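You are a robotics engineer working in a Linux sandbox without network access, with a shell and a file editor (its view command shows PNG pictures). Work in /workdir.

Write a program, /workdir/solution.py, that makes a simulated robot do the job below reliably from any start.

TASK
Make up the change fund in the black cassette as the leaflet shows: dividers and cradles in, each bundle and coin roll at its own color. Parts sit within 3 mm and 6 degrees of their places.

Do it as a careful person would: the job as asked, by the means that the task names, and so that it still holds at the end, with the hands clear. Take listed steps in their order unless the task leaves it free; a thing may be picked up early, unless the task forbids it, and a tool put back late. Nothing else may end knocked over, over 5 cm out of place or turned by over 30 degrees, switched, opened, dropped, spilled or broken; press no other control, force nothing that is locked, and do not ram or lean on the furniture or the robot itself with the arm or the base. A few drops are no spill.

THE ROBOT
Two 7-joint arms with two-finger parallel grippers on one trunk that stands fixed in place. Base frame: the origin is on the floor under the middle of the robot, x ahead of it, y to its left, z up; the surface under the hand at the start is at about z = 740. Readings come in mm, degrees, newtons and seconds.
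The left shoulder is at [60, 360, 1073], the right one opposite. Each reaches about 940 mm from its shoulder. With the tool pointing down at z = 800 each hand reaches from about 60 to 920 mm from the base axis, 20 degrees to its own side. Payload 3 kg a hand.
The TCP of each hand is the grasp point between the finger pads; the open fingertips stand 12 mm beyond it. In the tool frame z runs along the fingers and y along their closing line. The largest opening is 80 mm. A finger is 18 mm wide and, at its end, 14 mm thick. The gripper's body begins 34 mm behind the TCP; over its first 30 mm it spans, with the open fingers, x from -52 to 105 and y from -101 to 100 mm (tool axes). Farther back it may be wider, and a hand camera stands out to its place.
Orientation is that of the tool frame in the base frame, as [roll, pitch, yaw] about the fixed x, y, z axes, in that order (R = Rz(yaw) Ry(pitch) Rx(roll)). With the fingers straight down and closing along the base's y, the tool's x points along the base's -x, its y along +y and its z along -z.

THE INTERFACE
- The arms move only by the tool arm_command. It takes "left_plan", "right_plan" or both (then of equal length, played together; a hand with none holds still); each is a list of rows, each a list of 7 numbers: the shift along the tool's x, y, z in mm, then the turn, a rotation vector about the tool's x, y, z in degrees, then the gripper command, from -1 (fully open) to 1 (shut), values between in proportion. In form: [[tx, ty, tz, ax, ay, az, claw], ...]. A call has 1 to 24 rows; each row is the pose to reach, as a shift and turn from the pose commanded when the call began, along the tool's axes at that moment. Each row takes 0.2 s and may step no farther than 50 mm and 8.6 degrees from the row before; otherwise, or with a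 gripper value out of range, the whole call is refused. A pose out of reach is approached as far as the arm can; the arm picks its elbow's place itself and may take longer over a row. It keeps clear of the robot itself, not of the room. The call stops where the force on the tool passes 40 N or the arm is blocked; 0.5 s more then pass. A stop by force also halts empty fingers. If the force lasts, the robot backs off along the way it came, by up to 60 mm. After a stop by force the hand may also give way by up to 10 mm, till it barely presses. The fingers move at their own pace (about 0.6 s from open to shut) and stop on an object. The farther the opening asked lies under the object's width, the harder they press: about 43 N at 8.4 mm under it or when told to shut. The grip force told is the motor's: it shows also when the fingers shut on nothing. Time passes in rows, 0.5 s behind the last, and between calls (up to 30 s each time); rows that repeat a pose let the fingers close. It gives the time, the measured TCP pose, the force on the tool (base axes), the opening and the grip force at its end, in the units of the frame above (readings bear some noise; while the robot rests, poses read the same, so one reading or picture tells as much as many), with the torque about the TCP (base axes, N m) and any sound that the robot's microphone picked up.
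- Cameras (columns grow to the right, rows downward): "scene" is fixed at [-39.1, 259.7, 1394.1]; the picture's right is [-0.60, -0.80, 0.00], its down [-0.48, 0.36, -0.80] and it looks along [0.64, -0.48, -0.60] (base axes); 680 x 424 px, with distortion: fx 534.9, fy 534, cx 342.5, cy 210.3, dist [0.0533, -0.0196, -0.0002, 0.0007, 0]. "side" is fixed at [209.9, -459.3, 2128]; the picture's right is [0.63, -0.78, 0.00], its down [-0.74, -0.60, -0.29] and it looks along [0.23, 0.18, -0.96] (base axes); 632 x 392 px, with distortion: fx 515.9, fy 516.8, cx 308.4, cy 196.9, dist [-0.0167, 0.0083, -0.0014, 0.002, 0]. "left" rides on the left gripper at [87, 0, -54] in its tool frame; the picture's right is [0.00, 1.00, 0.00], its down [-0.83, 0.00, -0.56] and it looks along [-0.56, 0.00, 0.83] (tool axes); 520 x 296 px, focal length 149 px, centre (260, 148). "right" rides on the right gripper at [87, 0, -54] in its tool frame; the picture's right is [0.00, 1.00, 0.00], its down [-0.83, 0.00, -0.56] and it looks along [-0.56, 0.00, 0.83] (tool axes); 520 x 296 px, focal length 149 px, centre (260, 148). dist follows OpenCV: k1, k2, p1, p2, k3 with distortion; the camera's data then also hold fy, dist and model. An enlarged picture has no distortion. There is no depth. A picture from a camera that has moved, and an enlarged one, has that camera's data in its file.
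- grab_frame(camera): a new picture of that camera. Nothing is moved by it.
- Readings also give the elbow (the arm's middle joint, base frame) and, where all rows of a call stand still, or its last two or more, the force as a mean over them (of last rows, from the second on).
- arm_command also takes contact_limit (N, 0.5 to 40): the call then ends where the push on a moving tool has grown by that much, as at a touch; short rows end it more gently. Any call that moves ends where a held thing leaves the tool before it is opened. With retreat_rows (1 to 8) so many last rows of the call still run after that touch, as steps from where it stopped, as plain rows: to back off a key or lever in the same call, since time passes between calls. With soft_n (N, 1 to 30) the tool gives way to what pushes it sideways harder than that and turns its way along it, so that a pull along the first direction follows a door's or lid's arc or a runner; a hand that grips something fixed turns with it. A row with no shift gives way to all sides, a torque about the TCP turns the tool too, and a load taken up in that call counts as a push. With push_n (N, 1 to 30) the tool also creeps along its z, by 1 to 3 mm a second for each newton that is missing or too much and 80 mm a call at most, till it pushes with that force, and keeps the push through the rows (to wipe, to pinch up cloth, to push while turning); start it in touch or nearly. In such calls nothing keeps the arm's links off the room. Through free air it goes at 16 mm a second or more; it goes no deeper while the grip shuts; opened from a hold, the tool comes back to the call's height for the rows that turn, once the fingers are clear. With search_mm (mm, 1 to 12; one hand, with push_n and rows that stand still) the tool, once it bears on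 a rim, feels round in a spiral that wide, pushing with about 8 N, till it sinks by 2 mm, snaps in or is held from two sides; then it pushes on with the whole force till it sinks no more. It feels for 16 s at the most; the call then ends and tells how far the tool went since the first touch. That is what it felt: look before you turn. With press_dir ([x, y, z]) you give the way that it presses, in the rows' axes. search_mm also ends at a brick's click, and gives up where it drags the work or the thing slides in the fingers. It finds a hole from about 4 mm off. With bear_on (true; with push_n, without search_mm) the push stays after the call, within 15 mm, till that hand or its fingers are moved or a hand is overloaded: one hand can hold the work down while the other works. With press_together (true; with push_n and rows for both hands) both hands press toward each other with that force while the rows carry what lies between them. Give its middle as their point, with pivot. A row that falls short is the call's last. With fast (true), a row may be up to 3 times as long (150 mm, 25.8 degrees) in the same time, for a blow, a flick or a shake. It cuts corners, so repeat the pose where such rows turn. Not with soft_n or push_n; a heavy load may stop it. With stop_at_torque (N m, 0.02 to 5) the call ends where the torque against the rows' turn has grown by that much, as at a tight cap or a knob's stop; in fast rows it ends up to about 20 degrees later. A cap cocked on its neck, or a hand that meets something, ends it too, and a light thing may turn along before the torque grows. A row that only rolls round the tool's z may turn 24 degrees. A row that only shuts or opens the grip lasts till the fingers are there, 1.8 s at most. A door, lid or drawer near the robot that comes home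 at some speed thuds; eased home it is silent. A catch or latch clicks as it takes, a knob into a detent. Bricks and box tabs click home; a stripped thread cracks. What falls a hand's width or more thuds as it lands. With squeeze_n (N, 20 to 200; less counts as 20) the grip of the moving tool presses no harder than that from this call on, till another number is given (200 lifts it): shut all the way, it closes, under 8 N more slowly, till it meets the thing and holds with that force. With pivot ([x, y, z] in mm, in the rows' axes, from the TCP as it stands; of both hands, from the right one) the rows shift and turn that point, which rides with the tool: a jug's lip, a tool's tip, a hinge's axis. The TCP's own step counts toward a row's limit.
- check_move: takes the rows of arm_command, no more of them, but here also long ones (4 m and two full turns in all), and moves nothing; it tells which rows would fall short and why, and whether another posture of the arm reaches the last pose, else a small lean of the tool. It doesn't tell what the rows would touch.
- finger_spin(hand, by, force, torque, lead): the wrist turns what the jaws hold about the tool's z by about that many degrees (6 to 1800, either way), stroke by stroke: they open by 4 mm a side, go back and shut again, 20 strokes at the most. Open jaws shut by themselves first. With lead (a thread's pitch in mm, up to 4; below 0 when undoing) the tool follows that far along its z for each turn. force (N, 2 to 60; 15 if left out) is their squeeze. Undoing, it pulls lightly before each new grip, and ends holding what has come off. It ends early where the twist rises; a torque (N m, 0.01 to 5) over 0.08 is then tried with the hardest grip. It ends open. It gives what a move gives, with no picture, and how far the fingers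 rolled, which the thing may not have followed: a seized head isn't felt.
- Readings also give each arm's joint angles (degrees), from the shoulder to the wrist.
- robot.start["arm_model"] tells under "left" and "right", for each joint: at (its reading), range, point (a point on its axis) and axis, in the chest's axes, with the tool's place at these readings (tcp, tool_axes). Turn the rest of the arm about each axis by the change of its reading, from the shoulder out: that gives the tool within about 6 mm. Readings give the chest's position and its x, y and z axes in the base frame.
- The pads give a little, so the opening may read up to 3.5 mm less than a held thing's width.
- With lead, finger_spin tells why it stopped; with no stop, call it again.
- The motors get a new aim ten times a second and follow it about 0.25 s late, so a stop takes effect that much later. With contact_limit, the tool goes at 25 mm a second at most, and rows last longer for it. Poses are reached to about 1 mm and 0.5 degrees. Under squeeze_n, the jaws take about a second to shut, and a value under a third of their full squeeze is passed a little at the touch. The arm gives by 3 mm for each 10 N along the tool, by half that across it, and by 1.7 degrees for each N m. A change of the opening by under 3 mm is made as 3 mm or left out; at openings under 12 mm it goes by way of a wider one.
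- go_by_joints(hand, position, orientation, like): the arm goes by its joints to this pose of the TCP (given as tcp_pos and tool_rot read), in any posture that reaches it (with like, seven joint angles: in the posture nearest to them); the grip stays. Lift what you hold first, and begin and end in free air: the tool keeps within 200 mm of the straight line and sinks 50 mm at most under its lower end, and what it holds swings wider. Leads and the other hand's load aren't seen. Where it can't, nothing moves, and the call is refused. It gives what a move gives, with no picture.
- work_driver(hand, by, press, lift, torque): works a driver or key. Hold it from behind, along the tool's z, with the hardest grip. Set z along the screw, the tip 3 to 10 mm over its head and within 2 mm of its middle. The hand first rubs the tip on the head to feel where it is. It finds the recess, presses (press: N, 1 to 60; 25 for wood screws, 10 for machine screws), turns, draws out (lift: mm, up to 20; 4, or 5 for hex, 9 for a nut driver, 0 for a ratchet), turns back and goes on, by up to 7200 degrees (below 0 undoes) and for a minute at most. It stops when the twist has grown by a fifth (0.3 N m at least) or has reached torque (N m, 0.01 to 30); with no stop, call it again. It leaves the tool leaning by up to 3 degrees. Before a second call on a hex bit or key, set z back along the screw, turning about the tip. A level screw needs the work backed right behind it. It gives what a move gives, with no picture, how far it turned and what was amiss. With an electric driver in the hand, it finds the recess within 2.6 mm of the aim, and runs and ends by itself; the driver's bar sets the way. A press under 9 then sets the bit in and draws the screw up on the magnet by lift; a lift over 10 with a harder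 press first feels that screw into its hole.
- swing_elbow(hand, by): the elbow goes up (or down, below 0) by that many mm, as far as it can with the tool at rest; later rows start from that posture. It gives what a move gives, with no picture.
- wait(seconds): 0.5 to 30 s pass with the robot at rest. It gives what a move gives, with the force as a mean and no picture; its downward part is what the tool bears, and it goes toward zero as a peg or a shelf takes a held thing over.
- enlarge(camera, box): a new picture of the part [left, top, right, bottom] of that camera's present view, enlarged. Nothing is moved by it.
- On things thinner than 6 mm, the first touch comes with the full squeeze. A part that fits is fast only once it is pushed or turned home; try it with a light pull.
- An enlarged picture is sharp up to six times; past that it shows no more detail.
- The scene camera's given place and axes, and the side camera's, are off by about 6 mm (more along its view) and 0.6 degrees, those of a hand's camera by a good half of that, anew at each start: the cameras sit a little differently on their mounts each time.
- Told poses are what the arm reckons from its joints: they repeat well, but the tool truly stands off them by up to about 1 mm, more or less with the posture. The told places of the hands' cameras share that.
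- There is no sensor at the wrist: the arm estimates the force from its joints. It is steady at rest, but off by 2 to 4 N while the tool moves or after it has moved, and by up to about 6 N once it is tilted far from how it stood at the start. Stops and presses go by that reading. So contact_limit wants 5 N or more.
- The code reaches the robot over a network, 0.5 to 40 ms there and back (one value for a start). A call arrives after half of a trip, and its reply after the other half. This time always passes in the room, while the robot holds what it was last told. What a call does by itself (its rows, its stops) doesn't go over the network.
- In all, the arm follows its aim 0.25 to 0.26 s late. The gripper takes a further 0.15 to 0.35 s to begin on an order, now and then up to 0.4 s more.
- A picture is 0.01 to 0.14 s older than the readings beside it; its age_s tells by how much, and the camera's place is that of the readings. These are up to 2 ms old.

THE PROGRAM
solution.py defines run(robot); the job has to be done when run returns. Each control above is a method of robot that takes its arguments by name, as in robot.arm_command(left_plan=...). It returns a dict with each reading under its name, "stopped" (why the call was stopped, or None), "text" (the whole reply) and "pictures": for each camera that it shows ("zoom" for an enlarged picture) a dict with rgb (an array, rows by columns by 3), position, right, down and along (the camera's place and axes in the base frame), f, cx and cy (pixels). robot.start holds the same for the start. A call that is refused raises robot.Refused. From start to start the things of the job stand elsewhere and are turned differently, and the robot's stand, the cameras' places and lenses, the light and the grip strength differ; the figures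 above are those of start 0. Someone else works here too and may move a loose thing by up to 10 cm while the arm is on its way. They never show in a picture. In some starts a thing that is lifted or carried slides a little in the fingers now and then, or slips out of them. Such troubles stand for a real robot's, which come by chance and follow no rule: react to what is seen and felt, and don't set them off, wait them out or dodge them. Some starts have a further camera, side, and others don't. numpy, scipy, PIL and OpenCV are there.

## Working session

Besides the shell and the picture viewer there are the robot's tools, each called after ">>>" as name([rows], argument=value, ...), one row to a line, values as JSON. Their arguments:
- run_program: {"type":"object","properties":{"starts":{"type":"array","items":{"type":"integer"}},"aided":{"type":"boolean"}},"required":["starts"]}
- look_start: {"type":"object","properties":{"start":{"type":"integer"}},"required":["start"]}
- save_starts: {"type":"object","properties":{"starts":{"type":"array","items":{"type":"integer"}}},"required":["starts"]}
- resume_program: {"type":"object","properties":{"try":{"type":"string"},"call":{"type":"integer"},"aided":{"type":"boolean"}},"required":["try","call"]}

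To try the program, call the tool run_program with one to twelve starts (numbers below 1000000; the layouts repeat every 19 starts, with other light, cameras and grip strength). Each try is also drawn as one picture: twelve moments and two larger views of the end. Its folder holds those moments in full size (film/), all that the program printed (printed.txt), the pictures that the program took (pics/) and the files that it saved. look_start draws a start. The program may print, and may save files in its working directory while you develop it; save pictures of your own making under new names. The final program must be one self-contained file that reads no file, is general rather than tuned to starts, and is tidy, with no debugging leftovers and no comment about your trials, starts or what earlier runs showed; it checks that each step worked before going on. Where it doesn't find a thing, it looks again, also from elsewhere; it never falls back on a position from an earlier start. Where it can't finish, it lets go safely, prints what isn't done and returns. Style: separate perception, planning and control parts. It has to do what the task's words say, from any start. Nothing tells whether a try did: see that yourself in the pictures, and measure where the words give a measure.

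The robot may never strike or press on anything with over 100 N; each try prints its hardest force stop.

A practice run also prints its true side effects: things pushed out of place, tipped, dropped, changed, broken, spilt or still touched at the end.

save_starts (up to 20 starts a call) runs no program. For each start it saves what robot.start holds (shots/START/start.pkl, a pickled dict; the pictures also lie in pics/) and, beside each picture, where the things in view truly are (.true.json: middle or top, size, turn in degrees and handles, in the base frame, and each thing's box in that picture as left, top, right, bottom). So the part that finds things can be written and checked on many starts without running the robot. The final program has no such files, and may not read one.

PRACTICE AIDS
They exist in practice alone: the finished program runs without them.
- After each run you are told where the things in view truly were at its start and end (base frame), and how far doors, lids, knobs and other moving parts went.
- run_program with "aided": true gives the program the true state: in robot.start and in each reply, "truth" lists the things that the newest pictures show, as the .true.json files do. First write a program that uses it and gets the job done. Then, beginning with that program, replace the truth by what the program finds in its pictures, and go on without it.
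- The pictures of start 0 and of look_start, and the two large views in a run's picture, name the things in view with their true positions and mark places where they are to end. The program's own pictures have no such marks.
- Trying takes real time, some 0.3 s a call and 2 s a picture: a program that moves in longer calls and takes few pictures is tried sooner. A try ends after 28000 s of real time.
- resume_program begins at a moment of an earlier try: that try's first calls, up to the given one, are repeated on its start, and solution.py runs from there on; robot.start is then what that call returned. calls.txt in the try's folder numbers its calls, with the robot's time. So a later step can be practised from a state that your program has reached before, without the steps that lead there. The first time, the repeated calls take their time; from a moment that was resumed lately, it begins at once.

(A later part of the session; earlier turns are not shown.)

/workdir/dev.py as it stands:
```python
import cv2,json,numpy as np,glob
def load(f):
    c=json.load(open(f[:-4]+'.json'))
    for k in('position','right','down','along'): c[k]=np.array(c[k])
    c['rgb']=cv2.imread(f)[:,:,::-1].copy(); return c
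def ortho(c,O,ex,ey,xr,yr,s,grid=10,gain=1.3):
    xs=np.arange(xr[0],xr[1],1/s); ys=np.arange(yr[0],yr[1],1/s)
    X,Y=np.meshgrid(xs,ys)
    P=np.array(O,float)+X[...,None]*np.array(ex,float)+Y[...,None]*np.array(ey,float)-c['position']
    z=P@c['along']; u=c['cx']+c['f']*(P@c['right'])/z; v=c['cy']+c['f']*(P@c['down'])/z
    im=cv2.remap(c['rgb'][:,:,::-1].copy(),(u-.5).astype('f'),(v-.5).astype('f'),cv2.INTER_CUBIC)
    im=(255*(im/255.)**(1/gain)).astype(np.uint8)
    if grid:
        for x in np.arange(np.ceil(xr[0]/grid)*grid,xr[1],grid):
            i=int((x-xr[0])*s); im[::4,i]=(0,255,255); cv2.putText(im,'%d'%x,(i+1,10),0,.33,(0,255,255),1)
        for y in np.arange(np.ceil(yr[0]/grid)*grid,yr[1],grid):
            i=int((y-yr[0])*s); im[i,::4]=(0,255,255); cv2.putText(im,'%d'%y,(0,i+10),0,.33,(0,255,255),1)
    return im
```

```bash
cd /workdir && cat src/4_planning.py src/5_control.py x1.py off.py; ls -t runs | head; ls shots | head -50
```

```text
# ======================================================================================
# Planning
# ======================================================================================

POINTING_DOWN = pose(turn=180 * Y)


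def hand_pose(position, yaw=0.0, lean=0.0):
    """The fingers down, the camera on the robot's side at yaw 0; a lean points the fingers ahead."""
    return pose(position, Z * yaw) @ pose(turn=-lean * Y) @ POINTING_DOWN


def camera_station(arm, eye, yaw=0.0, lean=0.0):
    """The pose of the hand that brings its camera to this place."""
    hand = hand_pose((0, 0, 0), yaw, lean)
    return shifted(hand, np.asarray(eye) - transform(hand, arm.mount[:3, 3]))


# ======================================================================================
# Control
# ======================================================================================

MAX_ROWS = 24
MAX_OPENING = 80.0


class Dropped(Exception):
    """The part has left the fingers."""


class Arm:
    """One arm with its gripper and camera."""

    def __init__(self, robot, side):
        self.robot, self.side = robot, side
        self.camera = Camera()
        self.sign = 1 if side == "left" else -1
        chest = pose_from_axes(robot.start["chest position"], np.array(robot.start["chest axes"]).T)
        self.shoulder = transform(chest, robot.start["arm_model"][side]["point"][0])
        self.read(robot.start)
        self.aim = self.tool
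        self.asked_opening = self.opening
        self.lens = robot.start["pictures"][side]
        self.mount = inverse(self.tool) @ self.view_of(self.lens).told
        self.resting = True

    def read(self, reply):
        turn = Rotation.from_euler("xyz", reply[f"{self.side}_tool_rot"], degrees=True)
        self.tool = pose(reply[f"{self.side}_tcp_pos"], turn.as_rotvec(degrees=True))
        self.opening = reply[f"{self.side}_opening"]
        self.force = np.array(reply[f"{self.side}_wrist_force"])

    def rows(self, poses):
        claw = float(np.clip(1 - 2 * self.asked_opening / MAX_OPENING, -1, 1))
        return {f"{self.side}_plan": [[*map(float, offset(self.aim, target)), claw] for target in poses]}

    def follow(self, poses, **options):
        """Goes through the poses, one to a row; gives the reason if the arm was stopped."""
        for first in range(0, len(poses), MAX_ROWS):
            batch = poses[first:first + MAX_ROWS]
            reply = self.robot.arm_command(**self.rows(batch), **options)
            self.read(reply)
            self.resting = False
            miss = offset(batch[-1], self.tool)
            if reply["stopped"] or np.linalg.norm(miss[:3]) > 4 or np.linalg.norm(miss[3:]) > 2:
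                self.aim = self.tool
                return reply["stopped"] or "fell short"
            self.aim = between(batch[-1], self.tool, 0.0 if options else 0.2)
        return None

    def move(self, target, step=45.0, **options):
        """Goes straight to the target, easing in and out, by at most step mm a row."""
        span = offset(self.aim, target)
        count = int(np.ceil(1.3 * max(np.linalg.norm(span[:3]) / step, np.linalg.norm(span[3:]) / 8.3, 0.1)))
        shares = np.arange(1, count + 1) / count
        shares -= 0.3 * np.sin(2 * np.pi * shares) / (2 * np.pi)
        return self.follow([between(self.aim, target, share) for share in shares], **options)

    def set_opening(self, opening):
        self.asked_opening = opening
        self.follow([self.aim])
        for _ in range(4):
            before = self.opening
            self.rest()
            if abs(self.opening - before) < 0.3:
                break

    def rest(self):
        self.read(self.robot.wait(seconds=0.5))
        self.resting = True

    def view_of(self, picture):
        return View(picture, self.camera, self.tool, self.opening)

    def look(self, points=None):
        """A picture, enlarged to these points if any are given."""
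        if not self.resting:
            self.rest()
        if points is None:
            return self.view_of(self.robot.grab_frame(camera=self.side)["pictures"][self.side])
        size = np.array(self.lens["rgb"].shape[1::-1], float)
        placed = transform(inverse(self.tool @ self.mount @ self.camera.mount_error), points)
        pixels = [self.lens["cx"], self.lens["cy"]] + self.lens["f"] * placed[:, :2] / np.maximum(placed[:, 2:], 1)
        low, high = np.clip(pixels.min(0) - 6, 0, size), np.clip(pixels.max(0) + 6, 0, size)
        half = size / 2 * np.clip(((high - low) / size).max(), 0.2, 1)
        middle = np.clip((low + high) / 2, half, size - half)
        window = [float(edge) for edge in (*(middle - half), *(middle + half))]
        return self.view_of(self.robot.enlarge(camera=self.side, box=window)["pictures"]["zoom"])


def run(robot):
    np.set_printoptions(precision=2,suppress=True,linewidth=200)
    l,r=Arm(robot,'left'),Arm(robot,'right')
    print(offset(np.eye(4),l.mount),offset(np.eye(4),r.mount))
    r.move(hand_pose((450,-450,1020)))
    l.move(camera_station(l,(480,0,1080),0,-10)); v=l.look(); l.camera.table_color=measure_table_color(v)
    cs=cassette_shape(); f=find_cassette(v,cs); print(f.frame[:3,3],f.support); C=f.frame
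    V=[]
    for eye,yaw,lean in (((-130,40,230),0,0),((-60,150,210),-55,0),((0,0,230),0,-28),((-100,-70,200),35,5)):
        print(l.move(camera_station(l,transform(C,eye),yaw,lean))); V.append(l.look(transform(C,cs.corners)))
    C=calibrate(V,cs,C); print(departure(C,np.eye(4)),offset(np.eye(4),l.camera.mount_error))
    # consistent approach
    rng=np.random.default_rng(1)
    for trial in range(6):
        l.move(C@hand_pose(rng.normal(size=3)*30+[0,100,200],rng.normal()*15))
        T=C@hand_pose((0,75,100)); l.move(T); print('arrive',departure(l.tool,T))
        ex=pose((2,2,-3),(1.2,1.2,1.2)) if trial%2 else pose((-1,1,-3),(-.9,.9,-.9))
        base=l.aim
        for k in range(4):
            l.follow([base@ex,base@ex,between(base@ex,base,.6),base],squeeze_n=200); e=departure(l.tool,T); print('   ',e,end=''); l.rest(); print(departure(l.tool,T))
            base=nudged(base,-e)
    # finger profile against the left wall of the cassette, from inside the bill box
    l.set_opening(20)
    for h in (3,8,13,18,23,28):
        T=C@hand_pose((0,85,42-h+12)); l.move(raised(T,40)); l.move(T,20)
        s=l.move(T@pose((0,22,0)),1.0,contact_limit=5); l.rest()
        p=transform(inverse(C),l.tool[:3,3]); print('depth',42+12-p[2],'thickness',127-p[1]-l.opening/2,l.force,s)
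        l.move(T)
    l.move(raised(T,150))
    f=fit_pose([l.look()],cs,C,ON_SUPPORT); print(departure(f.frame,C))
from core import *
import dev, json, time, glob, os, pickle
from mont import mont
np.set_printoptions(precision=2,suppress=True,linewidth=200)
MOUNT=pose_from_axes([86.5,0,-53.5],np.array([[0,1,0],[-.829,0,-.5592],[-.5592,0,.829]]).T)
def view(f,cam,op=80):
    c=dev.load(f); v=View(c,cam,np.eye(4),op); v.tool=v.told@inverse(MOUNT)
    if cam.table_color is None: cam.table_color=measure_table_color(v)
    return v
def overlay(v,items,s=2,things=()):
    im=(255*(np.clip(v.rgb[:,:,::-1],0,255)/255.)**.75); im[~v.open_area]*=.7
    im=cv2.resize(im.astype(np.uint8),None,fx=s,fy=s,interpolation=cv2.INTER_CUBIC)
    for sh,fr in items:
        eye=transform(inverse(fr),v.eye); ok=sh.edges.facing(eye)
        if sh.kind!='roll': ok&=~blocked(sh.edges.points,eye,sh.boxes,-.6)
        P=transform(fr,sh.edges.points[ok]); P=P[~hidden_by(things,P,v.eye)]
        for u,w in (v.project(P)+.5)*s:
            if 1<u<im.shape[1]-1 and 1<w<im.shape[0]-1: im[int(w-.5):int(w-.5)+2,int(u-.5):int(u-.5)+2]=(0,255,255) if sh.color not in('yellow','orange') else (255,255,0)
    return im
def fmt(fr): return str(np.r_[fr[:3,3],Rotation.from_matrix(fr[:3,:3]).as_euler('xyz',degrees=True)].round(2))
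007_start1
005_start3
004_start3
003_start3
002_start3
0
1
10
1028
11
1129
119
12
1230
13
1331
14
1432
15
1533
16
1634
17
1735
18
1836
1937
2
2038
220
3
321
4
422
5
523
6
624
7
725
8
826
9
927
```

View /workdir/start0/pics/000_scene.png

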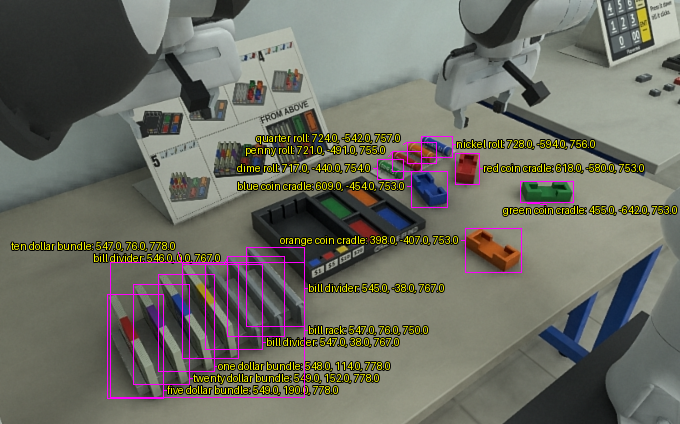

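```bash
cd /workdir && cat dev.py mont.py; ls shots/3 shots/3/pics; ls runs/*; python3 -c "
import json
d=json.load(open('shots/3/pics/000_scene.true.json'))
for t in (d if isinstance(d,list) else d.get('things',d)): print(t)
" | cut -c1-300; cat runs/005_start3/calls.txt | cut -c1-200 | head -40
```

```text
import cv2,json,numpy as np,glob
def load(f):
    c=json.load(open(f[:-4]+'.json'))
    for k in('position','right','down','along'): c[k]=np.array(c[k])
    c['rgb']=cv2.imread(f)[:,:,::-1].copy(); return c
def ortho(c,O,ex,ey,xr,yr,s,grid=10,gain=1.3):
    xs=np.arange(xr[0],xr[1],1/s); ys=np.arange(yr[0],yr[1],1/s)
    X,Y=np.meshgrid(xs,ys)
    P=np.array(O,float)+X[...,None]*np.array(ex,float)+Y[...,None]*np.array(ey,float)-c['position']
    z=P@c['along']; u=c['cx']+c['f']*(P@c['right'])/z; v=c['cy']+c['f']*(P@c['down'])/z
    im=cv2.remap(c['rgb'][:,:,::-1].copy(),(u-.5).astype('f'),(v-.5).astype('f'),cv2.INTER_CUBIC)
    im=(255*(im/255.)**(1/gain)).astype(np.uint8)
    if grid:
        for x in np.arange(np.ceil(xr[0]/grid)*grid,xr[1],grid):
            i=int((x-xr[0])*s); im[::4,i]=(0,255,255); cv2.putText(im,'%d'%x,(i+1,10),0,.33,(0,255,255),1)
        for y in np.arange(np.ceil(yr[0]/grid)*grid,yr[1],grid):
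            i=int((y-yr[0])*s); im[i,::4]=(0,255,255); cv2.putText(im,'%d'%y,(0,i+10),0,.33,(0,255,255),1)
    return im
import cv2,sys,numpy as np
def mont(fs,out,cols=2,w=700,rot=False,gain=1.0):
    ims=[]
    for f in fs:
        im=cv2.imread(f) if isinstance(f,str) else f
        if rot: im=im[::-1,::-1]
        h=int(w*296/520)
        s=min(w/im.shape[1],h/im.shape[0])
        im=cv2.resize(im,None,fx=s,fy=s,interpolation=cv2.INTER_CUBIC)
        if gain!=1: im=(255*(im/255.)**(1/gain)).astype(np.uint8)
        c=np.zeros((h,w,3),np.uint8); c[:min(h,im.shape[0]),:min(w,im.shape[1])]=im[:h,:w]
        if isinstance(f,str): cv2.putText(c,f.split('/')[-1],(3,12),0,.4,(255,255,0),1)
        ims.append(c)
    while len(ims)%cols: ims.append(ims[0]*0)
    cv2.imwrite(out,np.vstack([np.hstack(ims[i:i+cols]) for i in range(0,len(ims),cols)]))
if __name__=='__main__':
    mont(sys.argv[5:],sys.argv[1],int(sys.argv[2]),int(sys.argv[3]),False,float(sys.argv[4]))
shots/3:
pics
start.pkl

shots/3/pics:
000_left.json
000_left.png
000_left.true.json
000_right.json
000_right.png
000_right.true.json
000_scene.json
000_scene.png
000_scene.true.json
000_side.json
000_side.png
000_side.true.json
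runs/002_start3:
calls.txt
film
film.png
pics
printed.txt
solution.py

runs/003_start3:
calls.txt
film
film.png
pics
printed.txt
solution.py

runs/004_start3:
calls.txt
film
film.png
pics
printed.txt
solution.py

runs/005_start3:
calls.txt
film
film.png
pics
printed.txt
solution.py

runs/007_start1:
calls.txt
film
film.png
pics
printed.txt
solution.py
{'name': 'bill divider', 'centre': [683.0, 107.0, 767.0], 'size': [176.0, 12.0, 44.0], 'yaw': 26.0, 'tilt': 0, 'foot_top_z': [745.0, 789.0], 'box': [321, 150, 356, 187]}
{'name': 'bill divider', 'centre': [666.0, 141.0, 767.0], 'size': [176.0, 12.0, 44.0], 'yaw': 26.0, 'tilt': 0, 'foot_top_z': [745.0, 789.0], 'box': [310, 147, 346, 183]}
{'name': 'bill divider', 'centre': [649.0, 175.0, 767.0], 'size': [176.0, 12.0, 44.0], 'yaw': 26.0, 'tilt': 0, 'foot_top_z': [745.0, 789.0], 'box': [299, 144, 336, 180]}
{'name': 'one dollar bundle', 'centre': [615.0, 243.0, 778.0], 'size': [156.0, 11.0, 66.0], 'yaw': 26.0, 'tilt': 0, 'foot_top_z': [745.0, 811.0], 'box': [279, 131, 314, 171]}
{'name': 'five dollar bundle', 'centre': [582.0, 311.0, 778.0], 'size': [156.0, 11.0, 66.0], 'yaw': 26.0, 'tilt': 0, 'foot_top_z': [745.0, 811.0], 'box': [259, 125, 295, 164]}
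{'name': 'ten dollar bundle', 'centre': [632.0, 209.0, 778.0], 'size': [156.0, 11.0, 66.0], 'yaw': 26.0, 'tilt': 0, 'foot_top_z': [745.0, 811.0], 'box': [290, 134, 325, 175]}
{'name': 'twenty dollar bundle', 'centre': [599.0, 277.0, 778.0], 'size': [156.0, 11.0, 66.0], 'yaw': 26.0, 'tilt': 0, 'foot_top_z': [745.0, 811.0], 'box': [269, 128, 304, 167]}
{'name': 'red coin cradle', 'centre': [592.0, -392.0, 753.0], 'size': [40.0, 90.0, 26.0], 'yaw': -83.0, 'tilt': 0, 'foot_top_z': [740.0, 766.0], 'box': [394, 263, 437, 296]}
{'name': 'penny roll', 'centre': [705.0, -374.0, 755.0], 'size': [20.0, 20.0, 77.0], 'yaw': -83.0, 'tilt': 90, 'foot_top_z': [744.0, 766.0], 'box': [436, 248, 465, 268]}
{'name': 'blue coin cradle', 'centre': [427.0, -190.0, 753.0], 'size': [40.0, 90.0, 26.0], 'yaw': 91.0, 'tilt': 0, 'foot_top_z': [740.0, 766.0], 'box': [286, 239, 329, 268]}
{'name': 'nickel roll', 'centre': [717.0, -477.0, 756.0], 'size': [22.0, 22.0, 79.0], 'yaw': -83.0, 'tilt': 90, 'foot_top_z': [743.0, 768.0], 'box': [469, 270, 501, 293]}
{'name': 'green coin cradle', 'centre': [502.0, -567.0, 753.0], 'size': [40.0, 90.0, 26.0], 'yaw': -34.0, 'tilt': 0, 'foot_top_z': [740.0, 766.0], 'box': [419, 324, 444, 370]}
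{'name': 'dime roll', 'centre': [699.0, -323.0, 754.0], 'size': [18.0, 18.0, 69.0], 'yaw': -83.0, 'tilt': 90, 'foot_top_z': [744.0, 764.0], 'box': [422, 239, 447, 257]}
{'name': 'orange coin cradle', 'centre': [421.0, -423.0, 753.0], 'size': [40.0, 90.0, 26.0], 'yaw': 6.0, 'tilt': 0, 'foot_top_z': [740.0, 766.0], 'box': [336, 295, 378, 337]}
{'name': 'quarter roll', 'centre': [711.0, -425.0, 757.0], 'size': [25.0, 25.0, 71.0], 'yaw': -83.0, 'tilt': 90, 'foot_top_z': [743.0, 772.0], 'box': [452, 258, 482, 280]}
{'name': 'change fund cassette', 'centre': [625.0, -130.0, 761.0], 'size': [270.0, 200.0, 42.0], 'yaw': -90.0, 'tilt': 0, 'foot_top_z': [740.0, 782.0], 'box': [307, 175, 429, 261]}
1 1.8 s arm_command
2 2.8 s wait
3 4.1 s arm_command
4 5.8 s arm_command
5 6.9 s arm_command
6 7.6 s arm_command
7 8.3 s arm_command
8 9.0 s arm_command
9 9.7 s arm_command
10 11.2 s wait
11 12.1 s arm_command
12 13.0 s arm_command
13 13.9 s arm_command
14 15.6 s arm_command
15 17.3 s arm_command
16 18.4 s arm_command
17 19.7 s arm_command
18 21.1 s arm_command
19 22.4 s arm_command
20 23.7 s arm_command
21 25.2 s wait
22 26.1 s arm_command
23 27.0 s arm_command
24 27.9 s arm_command
25 30.3 s arm_command
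26 32.6 s arm_command
27 34.5 s arm_command
28 36.6 s arm_command
29 38.7 s arm_command
30 40.8 s arm_command
31 42.9 s arm_command
32 44.4 s wait
33 45.3 s arm_command
34 46.2 s arm_command
35 47.1 s arm_command
36 48.8 s arm_command
37 50.5 s arm_command
38 51.6 s arm_command
39 52.3 s arm_command
40 53.0 s arm_command
```

```bash
cd /workdir && python3 -c "
import pickle,numpy as np
np.set_printoptions(precision=1,suppress=True,linewidth=200)
for s in (3,119,15):
    d=pickle.load(open(f'shots/{s}/start.pkl','rb'))
    m=d['arm_model']['right']
    print(d['chest position'],d['chest axes'],m['range'])
    P=np.array(m['point']);print(np.linalg.norm(np.diff(P,axis=0),axis=1),np.linalg.norm(P[-1]-m['tcp']),P[0])
import glob
Z=[]
for f in glob.glob('shots/*/start.pkl'):
    d=pickle.load(open(f,'rb')); Z.append(list(d['left_tcp_pos'])+[d['left_tool_rot'][2]%360]+list(d['right_tcp_pos'])+[d['right_tool_rot'][2]%360]+list(d['chest position']))
Z=np.array(Z);print(Z.min(0),Z.max(0))
"; ls runs/007_start1/pics runs/005_start3/pics | head -60
```

```text
[-0.1, 0.1, 1072.9] [[1.0, 0.0004, 0.0], [-0.0004, 1.0, 0.0], [0.0, 0.0, 1.0]] [[-164.0, 164.0], [-99.0, 99.0], [-164.0, 164.0], [6.0, 174.0], [-164.0, 164.0], [-33.0, 179.0], [-209.0, 119.0]]
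[  0.  316.   82.4 392.7   0.  138.5] 100.0 [  60. -360.    0.]
[0.1, 0.1, 1073.0] [[1.0, 0.0004, 0.0], [-0.0004, 1.0, 0.0], [0.0, 0.0, 1.0]] [[-164.0, 164.0], [-99.0, 99.0], [-164.0, 164.0], [6.0, 174.0], [-164.0, 164.0], [-33.0, 179.0], [-209.0, 119.0]]
[  0.  316.   82.6 392.8   0.  138.6] 100.0 [  60. -360.    0.]
[-0.1, 0.0, 1073.1] [[1.0, 0.0004, 0.0], [-0.0004, 1.0, 0.0], [0.0, 0.0, 1.0]] [[-164.0, 164.0], [-99.0, 99.0], [-164.0, 164.0], [6.0, 174.0], [-164.0, 164.0], [-33.0, 179.0], [-209.0, 119.0]]
[  0.  316.1  82.5 392.8   0.  138.6] 100.0000499999875 [  60. -360.    0.]
[ 471.3   44.   991.5  179.9  319.5 -690.6  984.6  179.9   -0.2   -0.2 1072.7] [ 667.   320.2 1090.   180.3  668.1 -159.9 1093.4  180.1    0.3    0.2 1073.3]
runs/005_start3/pics:
000_left.json
000_left.png
000_right.json
000_right.png
000_scene.json
000_scene.png
000_side.json
000_side.png

runs/007_start1/pics:
000_left.json
000_left.png
000_right.json
000_right.png
000_scene.json
000_scene.png
000_side.json
000_side.png
005_left.json
005_left.png
008_zoom.json
008_zoom.png
012_zoom.json
012_zoom.png
015_zoom.json
015_zoom.png
019_zoom.json
019_zoom.png
136_left.json
136_left.png
```

```bash
cd /workdir && python3 mont.py v/a.png 2 780 1.2 runs/007_start1/pics/005_left.png shots/15/pics/000_scene.png shots/8/pics/000_scene.png shots/1/pics/000_scene.png
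```

```text
(no output)
```

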